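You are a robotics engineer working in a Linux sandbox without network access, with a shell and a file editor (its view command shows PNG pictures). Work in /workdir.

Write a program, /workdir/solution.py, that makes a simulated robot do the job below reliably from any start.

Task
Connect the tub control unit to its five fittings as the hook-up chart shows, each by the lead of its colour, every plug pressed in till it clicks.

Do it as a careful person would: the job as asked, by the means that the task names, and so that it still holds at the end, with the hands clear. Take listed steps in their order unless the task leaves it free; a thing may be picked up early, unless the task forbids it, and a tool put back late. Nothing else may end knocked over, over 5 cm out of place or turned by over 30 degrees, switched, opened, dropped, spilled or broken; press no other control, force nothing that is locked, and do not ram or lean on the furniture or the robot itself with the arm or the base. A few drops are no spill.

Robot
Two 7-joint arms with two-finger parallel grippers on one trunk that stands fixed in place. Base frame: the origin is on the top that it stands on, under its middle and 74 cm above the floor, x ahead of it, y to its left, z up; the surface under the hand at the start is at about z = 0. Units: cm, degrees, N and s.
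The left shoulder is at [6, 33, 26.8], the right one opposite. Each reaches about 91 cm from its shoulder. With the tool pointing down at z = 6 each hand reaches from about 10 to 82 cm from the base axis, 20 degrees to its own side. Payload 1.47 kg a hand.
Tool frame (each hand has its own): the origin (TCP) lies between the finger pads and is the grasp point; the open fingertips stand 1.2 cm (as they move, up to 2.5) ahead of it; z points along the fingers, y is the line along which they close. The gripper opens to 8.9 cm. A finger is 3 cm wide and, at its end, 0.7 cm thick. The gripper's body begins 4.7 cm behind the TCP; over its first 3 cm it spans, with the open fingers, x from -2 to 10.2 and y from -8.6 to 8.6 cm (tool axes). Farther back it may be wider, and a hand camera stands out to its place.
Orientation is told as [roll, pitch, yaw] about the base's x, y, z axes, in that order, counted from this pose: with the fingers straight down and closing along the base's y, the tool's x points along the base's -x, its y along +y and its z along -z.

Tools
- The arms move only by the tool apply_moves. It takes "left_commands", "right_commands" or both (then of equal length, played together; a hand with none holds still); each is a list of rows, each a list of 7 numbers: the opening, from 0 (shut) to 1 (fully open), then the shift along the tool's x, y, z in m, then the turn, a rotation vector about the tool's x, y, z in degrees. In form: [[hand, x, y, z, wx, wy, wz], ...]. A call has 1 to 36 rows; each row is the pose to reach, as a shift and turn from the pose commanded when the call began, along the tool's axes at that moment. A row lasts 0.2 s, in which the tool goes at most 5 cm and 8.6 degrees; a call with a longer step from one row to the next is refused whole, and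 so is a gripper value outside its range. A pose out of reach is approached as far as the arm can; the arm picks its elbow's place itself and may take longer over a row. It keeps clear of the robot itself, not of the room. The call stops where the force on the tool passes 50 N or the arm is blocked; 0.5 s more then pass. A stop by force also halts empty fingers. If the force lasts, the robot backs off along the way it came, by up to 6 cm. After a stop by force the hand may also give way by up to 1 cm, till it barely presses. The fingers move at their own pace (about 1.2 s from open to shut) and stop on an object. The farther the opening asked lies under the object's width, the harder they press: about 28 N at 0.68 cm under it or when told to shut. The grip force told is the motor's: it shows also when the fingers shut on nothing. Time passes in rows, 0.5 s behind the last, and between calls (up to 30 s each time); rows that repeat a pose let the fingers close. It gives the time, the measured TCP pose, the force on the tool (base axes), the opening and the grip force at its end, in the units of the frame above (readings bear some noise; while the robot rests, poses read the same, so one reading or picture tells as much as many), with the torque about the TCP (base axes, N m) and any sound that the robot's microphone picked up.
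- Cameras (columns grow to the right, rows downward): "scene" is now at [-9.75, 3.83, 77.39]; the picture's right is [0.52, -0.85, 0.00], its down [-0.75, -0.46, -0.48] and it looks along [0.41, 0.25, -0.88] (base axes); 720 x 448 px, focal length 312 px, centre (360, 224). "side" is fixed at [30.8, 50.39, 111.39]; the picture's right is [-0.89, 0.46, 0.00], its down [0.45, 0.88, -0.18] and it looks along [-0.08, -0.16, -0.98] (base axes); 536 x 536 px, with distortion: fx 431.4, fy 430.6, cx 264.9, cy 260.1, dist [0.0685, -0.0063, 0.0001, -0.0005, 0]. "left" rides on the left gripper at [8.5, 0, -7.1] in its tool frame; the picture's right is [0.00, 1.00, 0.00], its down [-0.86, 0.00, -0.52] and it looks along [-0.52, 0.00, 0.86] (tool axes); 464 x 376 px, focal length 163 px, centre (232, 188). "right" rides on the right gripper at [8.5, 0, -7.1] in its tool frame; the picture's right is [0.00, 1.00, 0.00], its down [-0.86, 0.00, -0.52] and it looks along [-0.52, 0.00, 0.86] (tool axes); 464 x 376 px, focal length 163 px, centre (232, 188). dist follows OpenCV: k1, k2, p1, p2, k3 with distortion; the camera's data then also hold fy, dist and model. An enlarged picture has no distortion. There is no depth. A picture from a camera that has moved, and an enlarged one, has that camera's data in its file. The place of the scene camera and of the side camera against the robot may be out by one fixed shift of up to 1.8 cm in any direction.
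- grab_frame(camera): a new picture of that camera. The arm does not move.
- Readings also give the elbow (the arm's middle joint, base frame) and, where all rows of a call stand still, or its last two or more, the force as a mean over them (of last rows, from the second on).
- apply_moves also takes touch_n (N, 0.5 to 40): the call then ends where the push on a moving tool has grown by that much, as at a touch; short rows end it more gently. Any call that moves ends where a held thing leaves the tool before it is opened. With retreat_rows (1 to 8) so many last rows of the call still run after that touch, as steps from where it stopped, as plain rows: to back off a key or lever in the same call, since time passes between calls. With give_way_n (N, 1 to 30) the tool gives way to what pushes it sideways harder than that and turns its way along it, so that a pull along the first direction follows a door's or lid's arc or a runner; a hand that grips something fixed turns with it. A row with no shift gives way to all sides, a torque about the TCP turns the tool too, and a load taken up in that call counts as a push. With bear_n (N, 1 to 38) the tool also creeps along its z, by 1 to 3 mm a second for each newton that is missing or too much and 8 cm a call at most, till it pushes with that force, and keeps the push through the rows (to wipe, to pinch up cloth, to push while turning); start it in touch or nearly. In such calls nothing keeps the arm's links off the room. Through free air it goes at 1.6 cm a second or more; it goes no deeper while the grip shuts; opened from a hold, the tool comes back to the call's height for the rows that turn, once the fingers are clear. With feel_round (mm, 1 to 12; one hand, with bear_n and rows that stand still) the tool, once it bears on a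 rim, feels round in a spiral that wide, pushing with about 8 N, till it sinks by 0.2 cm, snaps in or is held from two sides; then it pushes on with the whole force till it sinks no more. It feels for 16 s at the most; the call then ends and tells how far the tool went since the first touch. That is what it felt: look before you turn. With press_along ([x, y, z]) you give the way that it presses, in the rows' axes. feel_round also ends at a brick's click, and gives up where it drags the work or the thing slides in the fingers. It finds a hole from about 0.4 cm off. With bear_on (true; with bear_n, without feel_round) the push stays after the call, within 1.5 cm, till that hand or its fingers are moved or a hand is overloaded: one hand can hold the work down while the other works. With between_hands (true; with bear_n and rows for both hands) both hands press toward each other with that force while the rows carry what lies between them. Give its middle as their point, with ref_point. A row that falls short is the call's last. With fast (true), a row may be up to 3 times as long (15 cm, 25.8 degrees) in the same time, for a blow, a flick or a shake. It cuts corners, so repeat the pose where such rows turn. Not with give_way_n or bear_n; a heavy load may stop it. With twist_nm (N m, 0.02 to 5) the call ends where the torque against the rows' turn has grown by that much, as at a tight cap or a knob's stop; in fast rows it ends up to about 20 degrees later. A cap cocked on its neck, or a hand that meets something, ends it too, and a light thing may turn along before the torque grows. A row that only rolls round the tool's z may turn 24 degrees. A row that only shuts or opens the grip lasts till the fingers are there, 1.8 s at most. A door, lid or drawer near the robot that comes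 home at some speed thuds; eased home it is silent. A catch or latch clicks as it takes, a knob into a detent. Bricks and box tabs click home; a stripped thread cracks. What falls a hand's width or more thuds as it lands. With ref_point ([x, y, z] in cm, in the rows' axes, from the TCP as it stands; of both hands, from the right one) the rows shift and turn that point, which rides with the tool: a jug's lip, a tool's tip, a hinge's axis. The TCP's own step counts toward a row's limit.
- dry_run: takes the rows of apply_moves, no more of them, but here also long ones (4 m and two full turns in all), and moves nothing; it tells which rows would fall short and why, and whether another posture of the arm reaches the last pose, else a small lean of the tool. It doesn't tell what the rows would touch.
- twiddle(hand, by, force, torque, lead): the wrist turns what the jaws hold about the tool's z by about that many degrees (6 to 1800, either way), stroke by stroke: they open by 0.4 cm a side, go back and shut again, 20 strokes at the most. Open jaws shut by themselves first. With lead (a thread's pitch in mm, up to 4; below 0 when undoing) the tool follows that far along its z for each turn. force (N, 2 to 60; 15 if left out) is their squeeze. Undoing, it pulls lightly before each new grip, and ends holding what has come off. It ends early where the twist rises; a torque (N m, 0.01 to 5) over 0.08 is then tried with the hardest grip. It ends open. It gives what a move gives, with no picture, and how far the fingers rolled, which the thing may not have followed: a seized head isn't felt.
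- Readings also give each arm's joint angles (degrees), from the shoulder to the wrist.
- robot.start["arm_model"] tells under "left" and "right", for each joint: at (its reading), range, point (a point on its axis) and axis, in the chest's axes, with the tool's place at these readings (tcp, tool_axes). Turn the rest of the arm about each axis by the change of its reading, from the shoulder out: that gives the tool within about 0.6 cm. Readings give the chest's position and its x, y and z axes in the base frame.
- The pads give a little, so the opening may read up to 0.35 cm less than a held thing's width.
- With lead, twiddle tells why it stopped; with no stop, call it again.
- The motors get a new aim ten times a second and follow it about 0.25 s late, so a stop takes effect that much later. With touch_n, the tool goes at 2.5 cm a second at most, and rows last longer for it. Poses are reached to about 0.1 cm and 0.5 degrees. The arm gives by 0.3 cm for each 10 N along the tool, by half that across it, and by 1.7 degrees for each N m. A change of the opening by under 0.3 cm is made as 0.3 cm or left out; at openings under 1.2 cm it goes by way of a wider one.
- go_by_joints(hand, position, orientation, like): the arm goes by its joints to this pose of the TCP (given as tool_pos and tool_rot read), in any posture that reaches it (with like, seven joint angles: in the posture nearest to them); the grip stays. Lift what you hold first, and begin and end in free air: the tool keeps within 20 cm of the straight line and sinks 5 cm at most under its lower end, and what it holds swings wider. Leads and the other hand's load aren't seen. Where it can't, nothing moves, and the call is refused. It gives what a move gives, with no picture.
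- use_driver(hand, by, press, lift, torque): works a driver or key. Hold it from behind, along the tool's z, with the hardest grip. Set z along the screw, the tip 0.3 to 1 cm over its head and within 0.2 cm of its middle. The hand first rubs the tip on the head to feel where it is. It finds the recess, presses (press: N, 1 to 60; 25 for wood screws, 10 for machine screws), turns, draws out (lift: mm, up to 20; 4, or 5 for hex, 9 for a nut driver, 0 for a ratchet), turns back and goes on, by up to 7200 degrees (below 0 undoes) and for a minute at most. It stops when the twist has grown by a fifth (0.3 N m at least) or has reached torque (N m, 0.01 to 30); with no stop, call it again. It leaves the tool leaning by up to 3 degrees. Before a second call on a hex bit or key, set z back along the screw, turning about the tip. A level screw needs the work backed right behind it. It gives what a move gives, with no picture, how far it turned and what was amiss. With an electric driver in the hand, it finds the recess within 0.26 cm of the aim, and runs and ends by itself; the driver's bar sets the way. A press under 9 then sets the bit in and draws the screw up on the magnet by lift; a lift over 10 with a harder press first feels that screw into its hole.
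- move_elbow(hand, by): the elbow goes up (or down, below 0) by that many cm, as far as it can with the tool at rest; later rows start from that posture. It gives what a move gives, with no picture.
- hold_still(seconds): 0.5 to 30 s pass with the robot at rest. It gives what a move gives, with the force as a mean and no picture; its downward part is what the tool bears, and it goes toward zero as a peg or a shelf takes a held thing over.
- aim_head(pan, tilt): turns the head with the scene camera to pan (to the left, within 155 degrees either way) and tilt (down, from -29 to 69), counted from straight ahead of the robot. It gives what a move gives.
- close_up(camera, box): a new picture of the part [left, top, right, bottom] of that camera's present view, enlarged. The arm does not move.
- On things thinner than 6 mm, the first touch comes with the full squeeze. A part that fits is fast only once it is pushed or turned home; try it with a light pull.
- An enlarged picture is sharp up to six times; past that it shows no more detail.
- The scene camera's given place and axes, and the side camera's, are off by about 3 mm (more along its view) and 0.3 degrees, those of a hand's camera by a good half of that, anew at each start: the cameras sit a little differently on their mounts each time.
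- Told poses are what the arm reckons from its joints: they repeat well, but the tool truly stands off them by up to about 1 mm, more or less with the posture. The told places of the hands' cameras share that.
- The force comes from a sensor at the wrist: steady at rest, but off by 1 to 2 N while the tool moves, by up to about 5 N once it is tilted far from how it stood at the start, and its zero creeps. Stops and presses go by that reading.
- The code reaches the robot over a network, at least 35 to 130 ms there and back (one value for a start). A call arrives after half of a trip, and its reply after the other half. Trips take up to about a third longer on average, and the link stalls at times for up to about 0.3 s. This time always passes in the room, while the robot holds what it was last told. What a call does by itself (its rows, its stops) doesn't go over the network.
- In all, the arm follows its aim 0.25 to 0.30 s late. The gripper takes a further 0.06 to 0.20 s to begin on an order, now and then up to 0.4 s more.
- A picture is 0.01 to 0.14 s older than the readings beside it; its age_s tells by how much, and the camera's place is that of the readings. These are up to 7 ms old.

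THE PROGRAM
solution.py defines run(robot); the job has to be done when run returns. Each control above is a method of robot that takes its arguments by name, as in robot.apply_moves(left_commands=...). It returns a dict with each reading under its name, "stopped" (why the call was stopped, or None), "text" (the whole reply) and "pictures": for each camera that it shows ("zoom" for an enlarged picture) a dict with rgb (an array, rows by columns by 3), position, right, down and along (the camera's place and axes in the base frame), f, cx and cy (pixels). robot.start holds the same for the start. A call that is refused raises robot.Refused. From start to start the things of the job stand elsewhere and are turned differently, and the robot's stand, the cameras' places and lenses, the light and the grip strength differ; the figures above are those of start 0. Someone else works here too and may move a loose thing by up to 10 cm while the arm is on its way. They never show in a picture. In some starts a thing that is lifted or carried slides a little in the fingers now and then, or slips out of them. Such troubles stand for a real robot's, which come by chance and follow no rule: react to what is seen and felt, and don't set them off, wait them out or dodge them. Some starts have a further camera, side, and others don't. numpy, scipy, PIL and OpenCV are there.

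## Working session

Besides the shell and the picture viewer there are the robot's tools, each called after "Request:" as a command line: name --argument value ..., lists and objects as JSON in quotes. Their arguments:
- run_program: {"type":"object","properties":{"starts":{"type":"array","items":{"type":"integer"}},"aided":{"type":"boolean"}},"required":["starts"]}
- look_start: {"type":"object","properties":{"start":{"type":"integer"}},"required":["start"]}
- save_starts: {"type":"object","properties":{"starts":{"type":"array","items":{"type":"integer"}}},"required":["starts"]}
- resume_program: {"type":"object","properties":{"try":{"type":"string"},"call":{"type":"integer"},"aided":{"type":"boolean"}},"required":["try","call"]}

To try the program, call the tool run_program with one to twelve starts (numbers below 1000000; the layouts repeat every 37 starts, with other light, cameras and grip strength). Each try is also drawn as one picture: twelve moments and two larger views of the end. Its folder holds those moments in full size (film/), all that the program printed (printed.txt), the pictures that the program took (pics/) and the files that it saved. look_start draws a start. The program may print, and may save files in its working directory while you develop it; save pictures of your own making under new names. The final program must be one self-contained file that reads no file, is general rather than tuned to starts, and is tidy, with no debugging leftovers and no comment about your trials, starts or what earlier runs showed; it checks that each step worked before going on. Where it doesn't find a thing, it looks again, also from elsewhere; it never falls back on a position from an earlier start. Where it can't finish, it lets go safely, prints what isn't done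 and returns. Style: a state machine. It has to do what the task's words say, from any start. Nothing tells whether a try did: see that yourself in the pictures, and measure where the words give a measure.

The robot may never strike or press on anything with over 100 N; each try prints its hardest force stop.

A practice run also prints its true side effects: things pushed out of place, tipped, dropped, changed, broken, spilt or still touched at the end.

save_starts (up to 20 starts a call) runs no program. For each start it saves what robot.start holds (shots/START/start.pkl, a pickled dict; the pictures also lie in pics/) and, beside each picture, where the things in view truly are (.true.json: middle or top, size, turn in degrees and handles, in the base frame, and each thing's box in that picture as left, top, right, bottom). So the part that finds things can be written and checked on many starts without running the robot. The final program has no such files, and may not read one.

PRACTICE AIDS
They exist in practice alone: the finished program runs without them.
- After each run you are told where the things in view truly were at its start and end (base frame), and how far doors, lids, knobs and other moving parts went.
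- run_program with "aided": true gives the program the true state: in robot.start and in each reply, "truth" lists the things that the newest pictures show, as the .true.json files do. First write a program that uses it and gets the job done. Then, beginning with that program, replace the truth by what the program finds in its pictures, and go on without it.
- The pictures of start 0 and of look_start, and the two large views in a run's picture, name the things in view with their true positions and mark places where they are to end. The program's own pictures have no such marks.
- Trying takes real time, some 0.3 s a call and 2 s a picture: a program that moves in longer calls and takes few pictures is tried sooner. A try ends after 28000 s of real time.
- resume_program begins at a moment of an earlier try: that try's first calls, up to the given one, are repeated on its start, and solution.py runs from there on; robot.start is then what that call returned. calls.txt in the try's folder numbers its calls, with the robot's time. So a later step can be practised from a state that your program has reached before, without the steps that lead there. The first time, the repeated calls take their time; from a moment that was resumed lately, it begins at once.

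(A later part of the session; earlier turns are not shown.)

```bash
cd /workdir; cat dev/plugs.py; cat dev/body.py
```

```text
from core import *

# ---------------------------------------------------------------- seeing plugs

# Hue range (degrees) of each lead's colour, and its least saturation: as a rule, and where it shines.
SHADES = {'red': (-20, 11, 0.5, 0.4), 'orange': (11, 28, 0.6, 0.52), 'yellow': (37, 62, 0.55, 0.45),
          'green': (80, 170, 0.25, 0.15), 'blue': (200, 260, 0.33, 0.14)}


def colour_mask(picture, colour, pale=False):
    low, high, saturation = *SHADES[colour][:2], SHADES[colour][2 + pale]
    smooth = cv2.GaussianBlur(picture.rgb.astype(np.float32) / 255, (0, 0), 0.5 + picture.f / 1500)
    hue, sat, value = cv2.split(cv2.cvtColor(smooth, cv2.COLOR_RGB2HSV))
    return (((hue - low) % 360 < high - low) & (sat > saturation) & (value * sat > (0.018 if pale else 0.04))).astype(np.uint8)


def plug_stencil(direction, step):
    """Weights that answer to a plug's body and boot with nothing of its colour around."""
    points = grid(Pose([0, 0, 0], np.eye(3)), 3.2, 3.2, step)
    along, aside = points @ heading(direction), np.abs(points @ heading(direction + 90))
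    zones = [((np.abs(along) < 1.4) & (aside < 0.62), 0.8),
             ((along < -1.5) & (along > -2.9) & (aside < 0.2), 0.2),
             ((np.abs(along) < 1.5) & (aside > 1.0) & (aside < 1.4), -0.4),
             ((along > 1.75) & (along < 2.4) & (aside < 0.8), -0.25),
             ((along < -1.9) & (along > -2.9) & (aside > 0.6) & (aside < 1.1), -0.25)]
    return sum(zone * weight / zone.sum() for zone, weight in zones).astype(np.float32)


def spot_plugs(picture, mask, plane, half_width, half_height, directions, step=0.15):
    """Plug-shaped patches on a plane, best first: (score, the body's middle, the tip's direction)."""
    points = grid(plane, half_width, half_height, step)
    flat = picture.sample(mask.astype(np.float32), points)
    scores = np.array([cv2.filter2D(flat, -1, plug_stencil(d, step), borderType=cv2.BORDER_CONSTANT)
                       for d in directions])
    best, found = scores.max(0), []
    while best.max() > 0.5 and len(found) < 12:
        at = np.unravel_index(best.argmax(), best.shape)
        found.append((best[at], points[at], plane.R @ heading(directions[scores[:, at[0], at[1]].argmax()])))
        best[np.linalg.norm(points - points[at], axis=-1) < 1.6] = 0
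    return found


def plug_pose(middle, axis, wide):
    """A plug's pose: origin in the body's front face, z to the tip, y the wide way."""
    axis = unit(axis)
    return Pose(middle + axis * BODY / 2, frame(axis, np.cross(wide, axis)))


def middle_of(plug):
    return plug.at([0, 0, -BODY / 2])


def plug_shape(colour):
    """Corner points of a plug's body and of its boot."""
    ring = np.array([heading(a) for a in range(0, 360, 10)])
    if colour == FLAT:
        edge = 0.21
        core = np.array([[x * (RADIUS - edge), y * (0.83 - edge), z]
                         for x in (-1, 1) for y in (-1, 1) for z in (-edge, edge - BODY)])
        ball = np.array([unit(v) for v in np.indices((3, 3, 3)).reshape(3, -1).T - 1 if v.any()])
        body = (core[:, None] + edge * ball).reshape(-1, 3)
    else:
        body = np.concatenate([ring * radius - UP * back for radius, back in
                               ((0.63, 0), (RADIUS, 0.12), (RADIUS, BODY - 0.12), (0.63, BODY))])
    return body, np.concatenate([ring * 0.47 - UP * BODY, ring * 0.28 - UP * (BODY + BOOT)])


def outline_distance(corners, pixels):
    """Distance of pixels outside (below 0: inside) the convex outline of some corners."""
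    hull = corners[cv2.convexHull(corners.astype(np.float32), returnPoints=False)[:, 0]]
    edges = np.roll(hull, -1, 0) - hull
    normals = edges[:, ::-1] * [1, -1] / np.maximum(np.linalg.norm(edges, axis=1, keepdims=True), 1e-9)
    return (pixels @ normals.T - (hull * normals).sum(1)).max(1)


def outline_misses(picture, pixels, plug, shape):
    parts = [outline_distance(picture.project(plug.at(part)), pixels) for part in shape]
    return (np.min(parts, 0) + 0.5) * picture.depth(plug.p) / picture.f


def outline_pixels(picture, mask, plug, shape, reach):
    """Edge pixels of a colour's patches near a plug's expected outline."""
    contours = cv2.findContours(mask, cv2.RETR_EXTERNAL, cv2.CHAIN_APPROX_NONE)[0]
    pixels = np.concatenate([c[:, 0] for c in contours if len(c) > 20] + [np.zeros((0, 2))]).astype(float)
    pixels = pixels[((pixels > 0) & (pixels < picture.size - 1)).all(1)]
    pixels = pixels[np.abs(outline_misses(picture, pixels, plug, shape)) < reach]
    return pixels[::max(1, len(pixels) // 200)]


def overlap(picture, mask, plug, shape):
    """How well a colour's patch and a plug's outline cover each other, from 0 to 1."""
    drawn = np.zeros_like(mask)
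    for part in shape:
        hull = cv2.convexHull(picture.project(plug.at(part)).astype(np.float32))
        cv2.fillConvexPoly(drawn, np.int32(hull * 16), 1, shift=4)
    near = cv2.distanceTransform(1 - drawn, cv2.DIST_L2, 3) < 0.4 * picture.f / picture.depth(plug.p)
    return (drawn & mask).sum() / max(((drawn | mask) * near).sum(), 1)


def fit_plug(colour, pictures, guess, leeway):
    """The plug pose whose outline fits the pictures, and how well it does in the worst of them.

    leeway: how far the guess may be off, along and about its own axes.
    """
    return max((fit_outline(plug_shape(colour), [(picture, colour_mask(picture, colour, pale)) for picture in pictures],
                            guess, leeway) for pale in (False, True)), key=lambda fit: fit[1])


def fit_outline(shape, views, guess, leeway):
    middle = Pose([0, 0, -BODY / 2], np.eye(3))
    leeway, change = np.array(leeway, float), np.zeros(6)

    def posed(state):
        return (guess * middle).nudged(state * leeway) * middle.inverse()

    def residuals(state, edges, scale):
        plug, out = posed(state), [state * 0.1]
        for picture, pixels in edges:
            miss = outline_misses(picture, pixels, plug, shape) / scale
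            out.append(np.sign(miss) * np.sqrt(np.log1p(miss ** 2) * 10 / len(pixels)))
        return np.concatenate(out)

    for reach, scale in ((0.8, 0.25), (0.4, 0.08), (0.2, 0.03)):
        edges = [(picture, outline_pixels(picture, mask, posed(change), shape, reach)) for picture, mask in views]
        if min(len(pixels) for _, pixels in edges) < 20:
            return guess, 0.0
        change = least_squares(residuals, change, max_nfev=25, ftol=1e-4, args=(edges, scale)).x
    plug = posed(change)
    return plug, min(overlap(picture, mask, plug, shape) for picture, mask in views)


def crossing(first, second):
    """The point on the first of two rays (origin, direction) that is nearest to the second."""
    lengths = np.linalg.lstsq(np.stack([first[1], -second[1]], 1), second[0] - first[0], rcond=None)[0]
    return first[0] + lengths[0] * first[1]


def around(point, reach):
    """The corners of a cube about a point."""
    return point + reach * (np.indices((2, 2, 2)).reshape(3, -1).T * 2 - 1)
from core import *

# ---------------------------------------------------------------- the robot


class Setback(Exception):
    """A step did not work out. The job goes on from what the hands then hold."""


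class Body:
    """The robot's controls in terms of poses in the base frame."""

    def __init__(self, robot):
        self.robot, self.state, self.sounds = robot, robot.start, []
        self.grip = {hand: 1.0 for hand in HANDS}
        self.mount = {hand: np.zeros(6) for hand in HANDS}
        self.lens = {hand: robot.start['pictures'][hand] for hand in HANDS}
        self.camera = {hand: self.pose(hand).inverse() * Picture(self.lens[hand]).told for hand in HANDS}

    def do(self, control, **arguments):
        self.state = getattr(self.robot, control)(**arguments)
        self.sounds += [line for line in self.state['text'].splitlines() if line.startswith('heard')]

    def pose(self, hand):
        turned = Rotation.from_euler('xyz', self.state[hand + '_tool_rot'], degrees=True)
        return Pose(self.state[hand + '_tool_pos'], turned.as_matrix() @ TOOL_DOWN)

    def joints(self, hand):
        return np.array(self.state[hand + '_joint angles'])

    def force(self, hand):
        return np.array(self.state.get(hand + '_mean force', self.state[hand + '_wrist_force']))

    def opening(self, hand):
        return self.state[hand + '_gripper_width']

    def holds_plug(self, hand):
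        return self.grip[hand] == 0 and 1.25 < self.opening(hand) < 1.9

    def rest(self, seconds):
        self.do('hold_still', seconds=seconds)

    def raise_elbow(self, hand):
        self.do('move_elbow', hand=hand, by=25)

    def rows(self, hand, start, poses):
        return [[self.grip[hand], *map(float, start.local(pose.p) / 100),
                 *map(float, Rotation.from_matrix(start.R.T @ pose.R).as_rotvec(degrees=True))]
                for pose in poses]

    def track(self, ways, step, swing):
        """The figures of each hand, row by row, from where it is through its list of poses."""
        track = [np.array([figures_of(self.pose(hand)) for hand in ways])]
        for goals in zip(*ways.values()):
            start = track[-1]
            leg = np.array([figures_toward(*args) for args in zip(ways, start, goals)]) - start
            turned = np.linalg.norm(leg[:, 3:5], axis=1) + np.abs(leg[:, 5])
            count = int(np.ceil(max(np.linalg.norm(leg[:, :3], axis=1).max() / step, turned.max() / swing, 0.5)))
            track += [start + leg * row / count for row in range(1, count + 1)]
        return np.array(track)

    def follow(self, ways, step=4.0, swing=8.0, settle=2, smooth=False, **options):
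        """Takes each hand through its list of poses, all in step. False if it didn't get there.

        Smooth moves are averaged over the period of a hanging lead, so that it hardly swings.
        """
        track = self.track(ways, step, swing)
        calls = int(np.ceil((len(track) - 1) / min(24, 168 // swing)))
        for rows in np.array_split(np.arange(1, len(track)), calls):
            part = track[rows[0] - 1:rows[-1] + 1]
            if smooth:
                part = np.pad(part, ((7, 8), (0, 0), (0, 0)), 'edge')
                part = np.concatenate([part[:1], sliding_window_view(part, 9, 0) @ SWING_FILTER])
            part = np.pad(part, ((0, settle if rows[-1] == len(track) - 1 else 0), (0, 0), (0, 0)), 'edge')[:37]
            poses = {hand: [pose_of(figures) for figures in part[:, k]] for k, hand in enumerate(ways)}
            self.do('apply_moves', **options, **{
                hand + '_commands': self.rows(hand, poses[hand][0], poses[hand][1:]) for hand in ways})
            if self.state['stopped']:
                return False
            if any(apart(self.pose(hand), poses[hand][-1]) > 1.0 for hand in ways):
                self.rest(0.5)
            if any(apart(self.pose(hand), poses[hand][-1]) > 1.5 for hand in ways):
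                return False
        return True

    def attempt(self, hand, *poses, **options):
        return self.follow({hand: poses}, **options)

    def move_both(self, ways, **options):
        if not self.follow(ways, **options):
            raise Setback(self.state['stopped'] or 'a pose was out of reach')

    def move(self, hand, *poses, **options):
        self.move_both({hand: poses}, **options)

    def assume(self, hand, pose, posture):
        """Goes to a pose in free air by the joints, so that the arm's posture doesn't drift over time."""
        turned = Rotation.from_matrix(pose.R @ TOOL_DOWN.T).as_euler('xyz', degrees=True)
        try:
            self.do('go_by_joints', hand=hand, position=pose.p.tolist(), orientation=turned.tolist(), like=posture)
        except self.robot.Refused:
            self.move(hand, pose)

    def can_reach(self, hand, *poses):
        way = [pose_of(figures) for figures in self.track({hand: poses}, 20.0, 30.0)[:, 0]]
        return 'fall short' not in self.robot.dry_run(**{hand + '_commands': self.rows(hand, way[0], way[1:])})['text']

    def nudge(self, hand, shift, rows=3, **options):
        """Shifts the pose that the hand is told to keep, whatever pushes it off that pose."""
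        start = self.pose(hand)
        self.do('apply_moves', **options, **{hand + '_commands': self.rows(hand, start, [start.shifted(shift)] * rows)})

    def set_opening(self, hand, cm):
        self.grip[hand] = float(np.clip(cm / FULL_OPENING, 0, 1))
        self.nudge(hand, np.zeros(3), 2)

    def look(self, hand):
        return Picture(self.robot.grab_frame(camera=hand)['pictures'][hand], self.mount[hand])

    def look_at(self, hand, points, margin=6):
        """An enlarged picture of the part of a hand camera's view that holds these points."""
        view = Picture(self.lens[hand])
        view.pose = (self.pose(hand) * self.camera[hand]).nudged(self.mount[hand])
        size = view.size.astype(float)
        uv = view.project(np.reshape(points, (-1, 3)))
        low, high = np.clip(uv.min(0) - margin, 0, size), np.clip(uv.max(0) + margin, 0, size)
        span = size * np.clip(((high - low) / size).max(), 1 / 6, 1)
        corner = np.clip((low + high - span) / 2, 0, size - span)
        box = [float(v) for v in (*corner, *(corner + span))]
        return Picture(self.robot.close_up(camera=hand, box=box)['pictures']['zoom'], self.mount[hand])
```

```bash
cd /workdir; sed -n 1,290p dev/job.py
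```

```text
import time
from body import *
from room import *

# ---------------------------------------------------------------- the job

# Each hand watches its side of the table from its post, and keeps out of the other's way at its park.
POST = {'left': upright([32, 62, 36], 90), 'right': upright([32, 2, 36], 90)}
PARK = {'left': upright([0, 76, 36], 90), 'right': upright([38, -35, 36], -20)}
LOOKOUTS = [('left', POST['left']), ('right', POST['right']),
            ('left', upright([50, 52, 36], 90)), ('right', upright([50, 12, 36], 90)),
            ('right', upright([30, 24, 38], 90)), ('right', upright([38, -22, 36], 90)),
            ('left', upright([12, 66, 36], 90))]

# Where a lead's free plug is let hang for each hand to take, and the side that this hand comes from.
STATIONS = {'left': np.array([[38, -14, 16.5], [36, -16, 16.5], [35, -19, 16.5], [34, -22, 16.5]]),
            'right': np.array([[35, -7, 13.5], [33, -9, 12.5], [30, -11, 12]])}
TAKES_FROM = {'left': 55, 'right': -45}
VIEWS_FROM = {'left': (95, 42), 'right': (-17, -73)}

# The side toward which the gripper leans at each socket, from the row's direction toward up the slope.
LEANS_TO = {1: 90, 2: 65, 3: 80, 4: 100, 5: 60, 'KEYPAD': 0, 'DRAIN': 30, 'LEVEL': 45, 'LIGHT': 50, 'HEAT': 35}
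# In this order no cord's loop stands where the right hand needs room.
ORDER = ('DRAIN', 'KEYPAD', 'LEVEL', 'HEAT', 'LIGHT')
SETBACKS_A_LEAD = 6


def working_hold(lean=40):
    """A plug's pose in the tool frame for plugging in: it leans toward the camera and stands out past the fingers."""
    axis = np.array([np.sin(np.radians(lean)), 0, np.cos(np.radians(lean))])
    point = np.array([0, 0, 0.9])
    front = point + (([1.5, 0, 2.5] - point) @ axis + 0.5) * axis
    return Pose(front, frame(axis, np.cross([0, 1, 0], axis)))


WORKING_HOLD = working_hold()
QUARTER_TURN = Pose([0, 0, 0], turn(UP, 90))


def tool_for(front, axis, side, hold=WORKING_HOLD):
    """Tool pose that holds a plug there, with the gripper toward the given side of it."""
    return Pose(front, frame(axis, side)) * hold.inverse()


def level_tool(place, side):
    return tool_for(np.array(place, float), -UP, heading(side))


class Hold:
    """How a plug sits in a hand: its pose in the tool frame, with y across the fingers."""

    def __init__(self, pose, narrow, wanted=None):
        self.pose, self.narrow, self.wanted = pose, narrow, wanted

    def plug(self, tool):
        return tool * self.pose * QUARTER_TURN if self.narrow else tool * self.pose

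    @property
    def working(self):
        """Whether the plug can be pressed in like this: gripped deep enough, with fingers and camera clear."""
        if self.wanted is None:
            return False
        aside, _, ahead = self.wanted.local(self.pose.p)
        return abs(aside) < 1.0 and -0.3 < ahead < 0.7 and angle(self.wanted.z, self.pose.z) < 8


def in_fingers(tool, plug):
    """A plug's pose in the tool frame, midway between the fingers."""
    inside = tool.inverse() * plug
    return Pose(inside.p * [1, 0, 1], frame(inside.z * [1, 0, 1], np.cross([0, 1, 0], inside.z)))


class Job:
    """A state machine: each state is a method that does one step and names the next state."""

    def __init__(self, robot):
        self.body = Body(robot)
        self.board = self.chart = None
        self.todo, self.undone = [], []
        self.held, self.seated = {}, {}
        self.setbacks = self.twist = 0

    def run(self, state='survey'):
        while state != 'done':
            try:
                state = getattr(self, state)()
            except (Setback, self.body.robot.Refused) as trouble:
                print(f'Setback in "{state}": {trouble}')
                self.setbacks += 1
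                state = 'recover'

    colour = property(lambda self: self.todo[0][0])
    port = property(lambda self: self.todo[0][1])
    fitting = property(lambda self: self.todo[0][2])

    # ------------------------------------------------------------ states

    def survey(self):
        """Finds the board, and with its sockets the mounting errors of both hand cameras."""
        body, sightings = self.body, []
        body.move_both({'left': [POST['left']], 'right': [upright([30, 18, 35], 180)]})
        guess = search_board(body.look('right'))
        if guess is None:
            raise Setback('the board was not found')
        middle = board_pose(*guess).at([0, 5.4, 0])
        views = {'right': (([0, 0, 0], None), ([2, -19, 32], [0, 1, 0]), ([0, -29, 20], [0, 1, 1])),
                 'left': (([4, 18, 32], [0, 1, 0]), ([12, 8, 30], [1, 0, 0]), ([8, -12, 30], [1, -1, 0]))}
        for hand in ('right', 'left'):
            for offset, side in views[hand]:
                if side:
                    body.move(hand, viewpoint(middle + offset, middle, side), settle=3)
                board = board_pose(*guess)
                points = socket_points(board)
                for group in ([0, 1, 2, 5, 6], [3, 4, 7, 8, 9]):
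                    picture = body.look_at(hand, points[group], 12)
                    pixels = [(index, hole_pixel(picture, Pose(points[index], board.R))) for index in group]
                    sightings += [(hand, picture, index, pixel) for index, pixel in pixels if pixel is not None]
                if len(sightings) >= 4:
                    guess, mounts, misses = fit_board(guess, sightings)
            if hand == 'right':
                body.move(hand, upright([32, -20, 36], 90))
        if len(sightings) < 24 or np.median(misses) > 0.06:
            raise Setback('the sockets were not seen well enough')
        self.board, body.mount = board_pose(*guess), mounts
        return 'read_chart'

    def read_chart(self):
        raise NotImplementedError

    def choose(self):
        """Names the next step from what the hands hold and what is plugged in."""
        self.held = {hand: hold for hand, hold in self.held.items() if self.body.holds_plug(hand)}
        if not self.todo:
            return 'finish'
        if self.fitting in self.seated:
            self.todo.pop(0)
            self.setbacks = 0
            return 'choose'
        if self.port in self.seated:
            return 'plug_fitting' if 'right' in self.held and self.held['right'].working else 'unplug'
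        if len(self.held) < 2:
            return 'take' if self.held else 'pick'
        return 'plug_port' if all(hold.working for hold in self.held.values()) else 'let_hang'

    def pick(self):
        """Lifts the lead by one of its plugs, gripped from above."""
        body = self.body
        for hand in HANDS:
            self.go_to(hand, POST[hand])
        hand, plug, grip = self.find_grip()
        body.grip[hand] = 3.5 / FULL_OPENING
        pictures = []
        aside = min((grip.y, -grip.y), key=lambda way: abs(grip.p[0] + 8 * way[0] - 30))
        for place in ([*(grip.p + 8 * aside)[:2], 25], [*grip.p[:2], max(grip.p[2] + 10, 15)]):
            body.move(hand, *([] if pictures else [Pose([*place[:2], 34], grip.R)]), Pose(place, grip.R), settle=3)
            pictures.append(body.look_at(hand, around(middle_of(plug), 3.0), 0))
        plug, quality = fit_plug(self.colour, pictures, plug, [0.6, 0.6, 0.6, 12, 12, 8])
        if quality < 0.7:
            raise Setback('the plug is not where it was')
        if middle_of(plug)[2] < RADIUS + 0.15:
            plug = plug_pose(middle_of(plug) * [1, 1, 0] + RADIUS * UP, plug.z * [1, 1, 0], plug.y * [1, 1, abs(plug.y[2]) > 0.7])
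        grip = min((option for _, option in self.grips(hand, plug)), key=lambda option: apart(option, grip), default=None)
        if grip is None:
            raise Setback('there is no room round the plug')
        body.move(hand, grip.shifted(3 * UP), step=3.0)
        if not body.attempt(hand, grip, step=1.0, touch_n=6) and apart(body.pose(hand), grip) > 0.7:
            raise Setback('the fingers met something on the way down')
        body.set_opening(hand, 0)
        if not body.holds_plug(hand):
            raise Setback('the fingers did not close on the plug')
        self.held[hand] = Hold(in_fingers(body.pose(hand), plug), self.is_narrow(hand))
        out = (grip.p - SHOULDER[hand]) * [1, 1, 0]
        top = SHOULDER[hand] * [1, 1, 0] + unit(out) * np.clip(np.linalg.norm(out), 28, 46) + 45 * UP
        body.move(hand, Pose([*grip.p[:2], 28], grip.R), upright(top, figures_of(grip)[5]), step=2.5, smooth=True)
        return 'choose'

    def take(self):
        """Lets the free plug hang at the station and takes it with the other hand, ready for plugging in."""
        body, (holder,) = self.body, self.held
        taker = OTHER[holder]
        self.hang(holder)
        plug = self.see_hanging(taker)
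        side = heading(TAKES_FROM[taker])
        if self.colour == FLAT:
            side = max((plug.x, -plug.x, plug.y, -plug.y), key=lambda face: face @ side)
        side = across(side, plug.z)
        wanted = working_hold(44 if taker == 'right' and self.fitting == 'KEYPAD' else 40)
        grip = tool_for(plug.p, plug.z, side, wanted)
        body.grip[taker] = 5 / FULL_OPENING
        body.move(taker, grip.shifted(4 * side - 6 * grip.z), grip.shifted(4 * side))
        body.move(taker, grip, step=1.5, settle=3)
        body.set_opening(taker, 0)
        if not body.holds_plug(taker):
            self.twist = wrap(self.twist + 25, 100)
            raise Setback('the fingers did not close on the plug')
        hold = Hold(wanted, self.is_narrow(taker), wanted)
        if taker == 'right' and hold.narrow:
            self.twist = wrap(self.twist + 70, 180)
            raise Setback('the plug was taken by its narrow way')
        if self.has_slid(taker, hold):
            raise Setback('the plug does not sit right in the fingers')
        self.held[taker], self.twist = hold, 0
        return 'choose'

    def let_hang(self):
        """The hand with the unfit hold lets its plug down and lets go, to take it anew."""
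        body = self.body
        giver = next(hand for hand, hold in self.held.items() if not hold.working)
        holder = OTHER[giver]
        if body.pose('left').p[1] > 15:
            body.move_both(self.line_up(self.socket(self.port).p[1]), step=3.0)
            body.move_both(self.line_up(7), step=3.0)
        aside = heading(100 if giver == 'left' else -100)
        cord = -(body.pose(giver) * self.held[giver].pose).z
        astray = wrap(bearing(-aside) - bearing(cord)) * (cord[2] < 0.8)
        lowered = Pose(self.station(giver) + 12 * aside + 11 * UP,
                       turn(UP, astray - np.clip(astray, -45, 45)) @ body.pose(giver).R)
        middle = (self.station('left') + self.station('right')) / 2 + 14 * UP
        body.move_both({giver: [Pose(middle + 10 * aside + 3 * UP, lowered.R), lowered],
                        holder: [Pose(middle - 10 * aside - 3 * UP, body.pose(holder).R), self.hanger(holder)]},
                       step=2.5, swing=6.0)
        body.set_opening(giver, 5)
        del self.held[giver]
        body.move(giver, lowered.shifted(8 * aside + 5 * UP))
        body.raise_elbow(giver)
        body.rest(10)
        return 'choose'

    def plug_port(self):
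        """Both hands carry the lead to the board, and the left one plugs it into its port."""
        body = self.body
        if body.pose('left').p[1] < 15:
            for y in (7, self.socket(self.port).p[1]):
                body.move_both(self.line_up(y), step=3.0)
                for hand in HANDS:
                    body.raise_elbow(hand)
        body.move_both({'left': [self.above('left', self.port)], 'right': [self.beside(self.port)]}, step=3.0)
        if self.has_slid('right', self.held['right']) and not self.held['right'].working:
            raise Setback('the plug has slid in the right hand')
        self.plug_in('left', self.port)
        body.move('left', upright([30, 58, 38], 60))
        self.go_to('left', PARK['left'])
        return 'choose'

    def plug_fitting(self):
        """The right hand plugs its end in, coming over the top of the other cords."""
        body, above = self.body, self.above('right', self.fitting)
        start = body.pose('right')
        if apart(start, above) > 10:
            body.move('right', *(Pose([*(start.p + share * (above.p - start.p))[:2], 23.5], pose.R)
                                 for share, pose in ((0.3, start), (0.8, above))), step=3.0)
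        body.move('right', above, step=3.0)
        self.plug_in('right', self.fitting)
        body.move('right', upright([36, 8, 37], -10))
        return 'choose'

    def unplug(self):
        """Takes the port's plug out again, as the lead's other end can only be taken well when it hangs."""
        body, socket = self.body, self.socket(self.port)
        hold = self.seated_hold
        if 'right' not in self.held:
            body.move('right', PARK['right'])
        else:
            body.move('right', self.beside(self.port), step=3.0)
        grip = self.left_at
        side = across(-grip.z, socket.z)
        body.grip['left'] = 2.8 / FULL_OPENING
        body.move('left', upright([30, 62, 38], 60), grip.shifted(7 * socket.z + 6 * side + [5, 6, 14]))
        body.raise_elbow('left')
        body.move('left', grip.shifted(7 * socket.z + 6 * side), grip.shifted(1.5 * socket.z + 2 * side), step=3.0)
        body.move('left', grip, step=1.0, touch_n=12)
        body.set_opening('left', 0)
        if not body.holds_plug('left'):
            raise Setback('the fingers did not close on the plug')
        body.move('left', grip.shifted((PIN[self.colour] + 2) * socket.z), step=0.4)
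        if not body.holds_plug('left'):
            raise Setback('the plug stayed in its socket')
        del self.seated[self.port]
        self.held['left'] = hold
        self.has_slid('left', hold)
        body.move('left', grip.shifted(10 * socket.z), step=3.0)
        return 'choose'

    def recover(self):
        """Brings the empty hands up into free air, and gives a lead up that has gone wrong too often."""
        body = self.body
        self.held = {hand: hold for hand, hold in self.held.items() if body.holds_plug(hand)}
        if self.setbacks > SETBACKS_A_LEAD:
            return 'done'
        for hand in HANDS:
```

```bash
cd /workdir; sed -n 290,545p dev/job.py; cat dev/room.py
```

```text
        for hand in HANDS:
            tool = body.pose(hand)
            if hand not in self.held and tool.p[2] < 30:
                if body.grip[hand] == 0:
                    body.set_opening(hand, 3.5)
                back = tool.shifted(6 * (UP if tool.p[2] < 8 else unit(UP * 0.3 - tool.z)))
                body.attempt(hand, back, Pose([*back.p[:2], max(back.p[2], 32)], back.R), step=3.0)
        return 'choose' if self.board else 'survey'

    def finish(self):
        for hand in HANDS:
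            self.go_to(hand, POST[hand])
        return 'done'

    # ------------------------------------------------------------ picking up

    def go_to(self, hand, pose):
        """Takes an empty hand to an upright pose high up, with its elbow over its line from the shoulder."""
        body, out = self.body, bearing(pose.p - SHOULDER[hand])
        if apart(body.pose(hand), pose) > 1:
            sign = 1 if hand == 'right' else -1
            body.assume(hand, pose, [sign * out, -15, 0, 110, 0, 85, -sign * wrap(bearing(pose.x) - out)])
        if body.grip[hand] < 1:
            body.set_opening(hand, FULL_OPENING)

    def solids(self):
        return board_solids(self.board) + [chart_solid(self.chart)]

    def lying_plugs(self, picture):
        """The plugs of the present lead that a picture shows on the table or on the board."""
        mask, found = colour_mask(picture, self.colour), []
        table = Pose([*picture.pose.p[:2], RADIUS], np.eye(3))
        for score, middle, axis in spot_plugs(picture, mask, table, 36, 32, np.arange(0, 360, 12)):
            sight = np.linspace(middle + 0.5 * UP, picture.pose.p, 60)
            if distance_to(self.solids(), sight).min() > -0.5:
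                found.append((score, plug_pose(middle, axis, np.cross(UP, axis))))
        return found[:2]

    def grips(self, hand, plug):
        """The ways to grip a lying plug that keep clear of board and chart, each with its merit."""
        points, solids = gripper_points(3.5), self.solids()
        for camera_to_tip in (False, True):
            for lean in (0, 15, 30, 42, -15, -30, -42):
                grip = grip_from_above(plug, self.colour == FLAT, camera_to_tip, lean)
                outside = grip.at(points)
                room = distance_to(solids, outside[outside[:, 2] > middle_of(plug)[2] - 0.3]).min()
                roll = abs(wrap(figures_of(grip)[5] - bearing(grip.p - SHOULDER[hand])))
                if room > 0 and roll < 160 and outside[:, 2].min() > -0.3:
                    yield min(room, 2.0) - abs(lean) / 50 - max(roll - 100, 0) / 40, grip

    def find_grip(self):
        """Looks for the lead from one lookout after another. Gives the hand, the plug and the grip to use."""
        body = self.body
        for looker, lookout in LOOKOUTS:
            self.go_to(looker, lookout)
            picture, options = body.look(looker), []
            for score, plug in self.lying_plugs(picture):
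                hand = 'left' if plug.p[1] > 30 else 'right'
                if hand == looker and score > 0.6:
                    options += [(merit + score - self.clutter(picture, plug), hand, plug, grip)
                                for merit, grip in self.grips(hand, plug)]
            for _, hand, plug, grip in sorted(options, key=lambda option: -option[0])[:8]:
                if body.can_reach(hand, Pose([*grip.p[:2], 34], grip.R), grip):
                    return hand, plug, grip
            self.go_to(looker, POST[looker])
        raise Setback(f'no {self.colour} plug was found within reach')

    def clutter(self, picture, plug):
        """How much of other leads lies where the fingers would go."""
        points = grid(Pose(middle_of(plug), frame(UP, plug.z)), 1.8, 2.6, 0.1)
        others = sum(colour_mask(picture, colour) for colour in SHADES if colour != self.colour)
        return picture.sample(others.astype(np.float32), points).sum() * 0.1 ** 2 * 2

    def is_narrow(self, hand):
        return self.colour == FLAT and self.body.opening(hand) < 1.6

    # ------------------------------------------------------------ changing holds

    def station(self, taker):
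        """The first of a hand's stations round which it has room beside the chart."""
        points = gripper_points(FULL_OPENING)

        def room(station):
            tools = [level_tool(station + [2, 2, -4], side) for side in VIEWS_FROM[taker]]
            return min(distance_to([chart_solid(self.chart)], tool.shifted(-back * tool.z).at(points)).min()
                       for tool in tools for back in (0, 7, 14))
        return next((station for station in STATIONS[taker] if room(station) > 2), STATIONS[taker][-1])

    def hanger(self, hand):
        """The pose from which a hand's lead hangs with its free plug at the station, turned well for the other hand."""
        hold = self.held[hand]
        faces_back = hold.narrow if self.colour == FLAT else hold.pose.z[0] > 0
        tool = upright([0, 0, 0], self.twist + (-35 if hand == 'right' else 45 if faces_back else -50), 18)
        cord = -tool.R @ hold.pose.z
        return tool.shifted(self.station(OTHER[hand]) - 6.8 * unit(cord * [1, 1, 0]) + (31.5 - 4 * cord[2]) * UP)

    def hang(self, holder):
        body, goal = self.body, self.hanger(holder)
        taker, start = OTHER[holder], body.pose(holder)
        if apart(start, goal) < 2:
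            return
        if taker == 'right':
            self.go_to(taker, PARK[taker])
        way = [upright([34, 55, 54], 30, 15)] * int(start.p[1] > 45) + [upright([35, 8, 54], -30, 15)] * int(start.p[1] > 15)
        body.move(holder, *way, goal, step=3.0, swing=6.0, smooth=True)
        if taker == 'left':
            self.go_to(taker, upright([30, 12, 38], 70))

    def spot_hanging(self, taker, middle):
        """Where a hand's camera shows the hanging plug, about as far away as the place given: its middle and axis."""
        picture = self.body.look(taker)
        mask, out = colour_mask(picture, self.colour), unit((picture.pose.p - middle) * [1, 1, 0])
        planes = [Pose(middle + near * out, frame(out, np.cross(UP, out))) for near in (-4, 0, 4)]
        spots = [spot for plane in planes for spot in spot_plugs(picture, mask, plane, 11, 10, np.arange(-130, -49, 10))]
        if not spots:
            raise Setback('the hanging plug was not seen')
        return max(spots, key=lambda spot: spot[0])[1:]

    def still_view(self, taker, middle):
        """An enlarged picture of the hanging plug once it has stopped swinging, with its middle and axis."""
        for _ in range(6):
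            seen, axis = self.spot_hanging(taker, middle)
            places = []
            for _ in range(3):
                picture = self.body.look_at(taker, [seen + 4 * UP, seen - 4 * UP])
                points = grid(Pose(seen, picture.pose.R), 2.2, 2.6, 0.03)
                weights = picture.sample(colour_mask(picture, self.colour).astype(np.float32), points)
                places.append(np.tensordot(weights, points - seen, 2) / (weights.sum() + 1))
                time.sleep(0.15)
            if np.linalg.norm(np.ptp(places, axis=0)) < 0.08:
                return picture, seen, axis
            self.body.rest(5)
        raise Setback('the hanging plug did not come to rest')

    def see_hanging(self, taker):
        """The pose of the hanging plug, from two sides."""
        body, holder = self.body, OTHER[taker]
        middle, pictures, rays = self.station(taker), [], []
        body.grip[taker] = 1.0
        for side, back in zip(VIEWS_FROM[taker], (16, 13)):
            tool = level_tool(middle - UP * BODY / 2, side)
            body.move(taker, tool.shifted(-back * tool.z), settle=4)
            picture, middle, axis = self.still_view(taker, middle)
            rays.append((picture.pose.p, unit(middle - picture.pose.p)))
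            pictures.append(picture)
        middle = crossing(*rays)
        wide = bearing(body.pose(holder).y) + 90 * self.held[holder].narrow
        fits = [fit_plug(self.colour, pictures, plug_pose(middle, axis, heading(wide + roll)), [1, 1, 1, 25, 25, 20])
                for roll in ((0, -30, 30) if self.colour == FLAT else (0,))]
        plug, quality = max(fits, key=lambda fit: fit[1] - abs(wrap(bearing(fit[0].y) - wide, 180)) / 1500)
        if quality < 0.8:
            self.twist = wrap(self.twist + 25, 100)
            raise Setback('the hanging plug was not seen well enough')
        return plug

    def has_slid(self, hand, hold):
        """Looks at the plug in a hand with that hand's camera, and corrects the hold if the plug has slid."""
        tool = self.body.pose(hand)
        expected = hold.plug(tool)
        picture = self.body.look_at(hand, expected.at([[0, 0, 2.5], [0, 0, -5.5]]), 10)
        leeway = [0.01, 0.8, 0.8, 8, 0.1, 0.1] if hold.narrow else [0.8, 0.01, 0.8, 0.1, 8, 0.1]
        fits = [fit_plug(self.colour, [picture], expected.shifted(ahead * expected.z), leeway) for ahead in (0, -1, 1)]
        plug, quality = max(fits, key=lambda fit: fit[1] - apart(fit[0], expected) / 60)
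        seen = in_fingers(tool, plug)
        aside, _, ahead = hold.pose.local(middle_of(seen)) + UP * BODY / 2
        if quality < 0.6:
            hold.wanted = None
        elif abs(aside) > 0.55 or abs(ahead) > 0.25 or angle(seen.z, hold.pose.z) > 12:
            hold.pose = seen
        else:
            return False
        return True

    # ------------------------------------------------------------ plugging in

    def socket(self, name):
        return Pose(self.board.at([*SOCKETS[name], 0]), self.board.R)

    def over(self, hand, name, height):
        """The tool pose that holds a hand's plug with its front face that high over a socket."""
        socket, lean = self.socket(name), LEANS_TO[name]
        if self.colour == FLAT and self.held[hand].narrow != (lean == 90):
            lean += 90
        return tool_for(socket.at([0, 0, height]), -socket.z, socket.R @ heading(lean), self.held[hand].pose)

    def above(self, hand, name):
        """The tool pose from which a plug comes down to a socket; half upright, it keeps the wrist off the shoulder."""
        hold, socket = self.held[hand].pose, self.socket(name)
        side, up = (self.over(hand, name, 0) * hold).x, unit(socket.z + UP)
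        return tool_for(socket.p + (PIN[self.colour] + 6) * up, -up, side, hold)

    def beside(self, port):
        """Where the right hand waits with its end of the lead while the left one is at a port."""
        x, y, _ = self.socket(port).p
        return level_tool([x + 8, y - 18, 17], -60)

    def line_up(self, y):
        """Ways to where both hands hold the lead between them, high enough to pass over the board."""
        return {'left': [level_tool([34, y - 2, 26], 15)], 'right': [level_tool([36, y - 21, 26], -55)]}

    def plug_in(self, hand, name):
        """Finds the hole, presses the plug in till it clicks, and lets go."""
        body, socket, hold, pin = self.body, self.socket(name), self.held[hand], PIN[self.colour]

        def height():
            return socket.local(hold.plug(body.pose(hand)).p)[2]

        def push():
            return (body.force(hand) - at_rest) @ socket.R

        if self.has_slid(hand, hold) and not hold.working:
            raise Setback('the plug has slid in the fingers')
        body.move(hand, self.over(hand, name, pin + 0.9), step=2.0, settle=3)
        body.move(hand, self.over(hand, name, pin + 0.6), settle=4)
        at_rest, body.sounds = body.force(hand), []
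        body.attempt(hand, self.over(hand, name, 0.4), step=0.25, touch_n=4)
        body.rest(0.5)
        for rim, patience in ((pin - 0.2, 14), (pin - 0.35, 22)):
            if height() > rim and not body.sounds:
                body.nudge(hand, np.zeros(3), 10, bear_n=8, feel_round=6, press_along=[float(v) for v in hold.pose.z])
                body.rest(0.5)
            while not body.sounds and height() > -0.6 and push()[2] < (patience if height() > pin - 0.35 else 40):
                stride = 0.35 if 1.0 < height() < pin - 0.35 else 0.2
                body.nudge(hand, socket.R @ [*np.clip(0.022 * push()[:2], -0.15, 0.15), -stride])
        clicked = bool(body.sounds)
        for _ in range(4):
            if push()[2] > 5:
                body.nudge(hand, socket.R @ (push() * [0.015, 0.015, 0.025]))
        high = self.above(hand, name)
        if not clicked:
            body.attempt(hand, body.pose(hand).shifted((pin + 1.5 - height()) * socket.z), step=0.5)
            body.move(hand, high, step=2.0)
            raise Setback('the plug did not click')
        self.seated[name] = (body.pose(hand), hold)
        body.set_opening(hand, 2.8)
        del self.held[hand]
        tool = body.pose(hand)
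        side = across(-tool.z, socket.z)
        self.draw_back(hand, tool.shifted(1.0 * socket.z + 2 * side), tool.shifted(3.5 * socket.z + 4.5 * side),
                       Pose([*(tool.p + 3.5 * socket.z + 5.5 * side)[:2], 30], high.R))

    def draw_back(self, hand, *way):
        """Draws a hand back gently from among the cords. If one catches on camera or fingers, it slips out of the loop."""
        body = self.body
        for _ in range(5):
            body.attempt(hand, *way, step=1.5, touch_n=6)
            if not body.state['stopped']:
                return
            tool, pull = body.pose(hand), body.force(hand)
            slack = tool.shifted(2 * unit(pull * [1, 1, 0]))
            out = -tool.x if abs(pull @ tool.z) > abs(pull @ tool.x) else -tool.z
            body.attempt(hand, slack, slack.shifted(7 * out), step=1.5, touch_n=10)
            way = [Pose([*body.pose(hand).p[:2], way[-1].p[2]], way[-1].R)]
        raise Setback('a cord has caught on the hand')
from plugs import *

# ---------------------------------------------------------------- keeping clear of things


def block(pose, low, high):
    """A box in a pose's axes as planes: outward normals, and their distances from the origin."""
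    normals = np.concatenate([pose.R.T, -pose.R.T])
    return normals, normals @ pose.p + np.concatenate([high, np.negative(low)])


def cut(*solids):
    return tuple(np.concatenate(part) for part in zip(*solids))


def distance_to(solids, points):
    return np.min([(points @ normals.T - limits).max(-1) for normals, limits in solids], 0)


def board_solids(board):
    """The slab, the control unit and the row of fittings, each filled in down to the table."""
    level = Pose(board.p, frame(UP, board.x))
    plan = block(level, [-20.7, -2.3, -50], [20.7, 19.2, 50])
    return [cut(plan, block(board, [-50, -50, -50], [50, 50, -3.2])),
            cut(plan, block(board, [-12.3, -2.5, -50], [12.3, 50, 0.2])),
            cut(plan, block(board, [-50, 8.5, -50], [50, 50, 0.6]))]


def chart_solid(chart):
    """The sheet and the room behind it."""
    level = Pose(chart.p, frame(UP, chart.x))
    return cut(block(chart, [-21.5, -50, -50], [21.5, 50, 0.5]), block(level, [-50, -9.5, -50], [50, 11, 14]))


def gripper_points(opening):
    """Points on the outside of a gripper with its camera, in the tool frame."""
    half = opening / 2
    boxes = [((-1.5, 1.5), half + 0.8, (1.0, 2.55)), ((-1.5, 1.5), half + 1.5, (-2.0, 1.0)),
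             ((-1.8, 1.8), half + 3.4, (-4.0, -2.0)), ((-1.8, 1.8), half + 5.3, (-7.0, -4.0)),
             ((-3.8, 3.8), 4.8, (-30.0, -6.0)), ((-5.5, 0.0), 3.5, (-12.0, -8.0)), ((3.6, 11.2), 2.2, (-12.0, -6.5))]
    return np.concatenate([np.stack(np.meshgrid(np.linspace(*x, 3), np.linspace(-y, y, 5), np.linspace(*z, 4)), -1)
                           .reshape(-1, 3) for x, y, z in boxes])


def grip_from_above(plug, flat, camera_to_tip, lean):
    """Tool pose for a lying plug. The gripper leans toward the cord; its fingertips clear what the plug lies on."""
    top = across(UP, plug.z)
    if flat:
        top = max((plug.x, -plug.x, plug.y, -plug.y), key=lambda face: face @ top)
    R = turn(np.cross(plug.z, top), lean) @ frame(-top, plug.z if camera_to_tip else -plug.z)
    corners = np.array([[-1.5, 0, 2.55], [1.5, 0, 2.55]]) @ R.T
    lowest = corners[np.argmin(corners @ top)] if lean else corners.mean(0)
    return Pose(middle_of(plug) - 0.6 * top - np.sign(lean) * 0.7 * plug.z - lowest, R)
```

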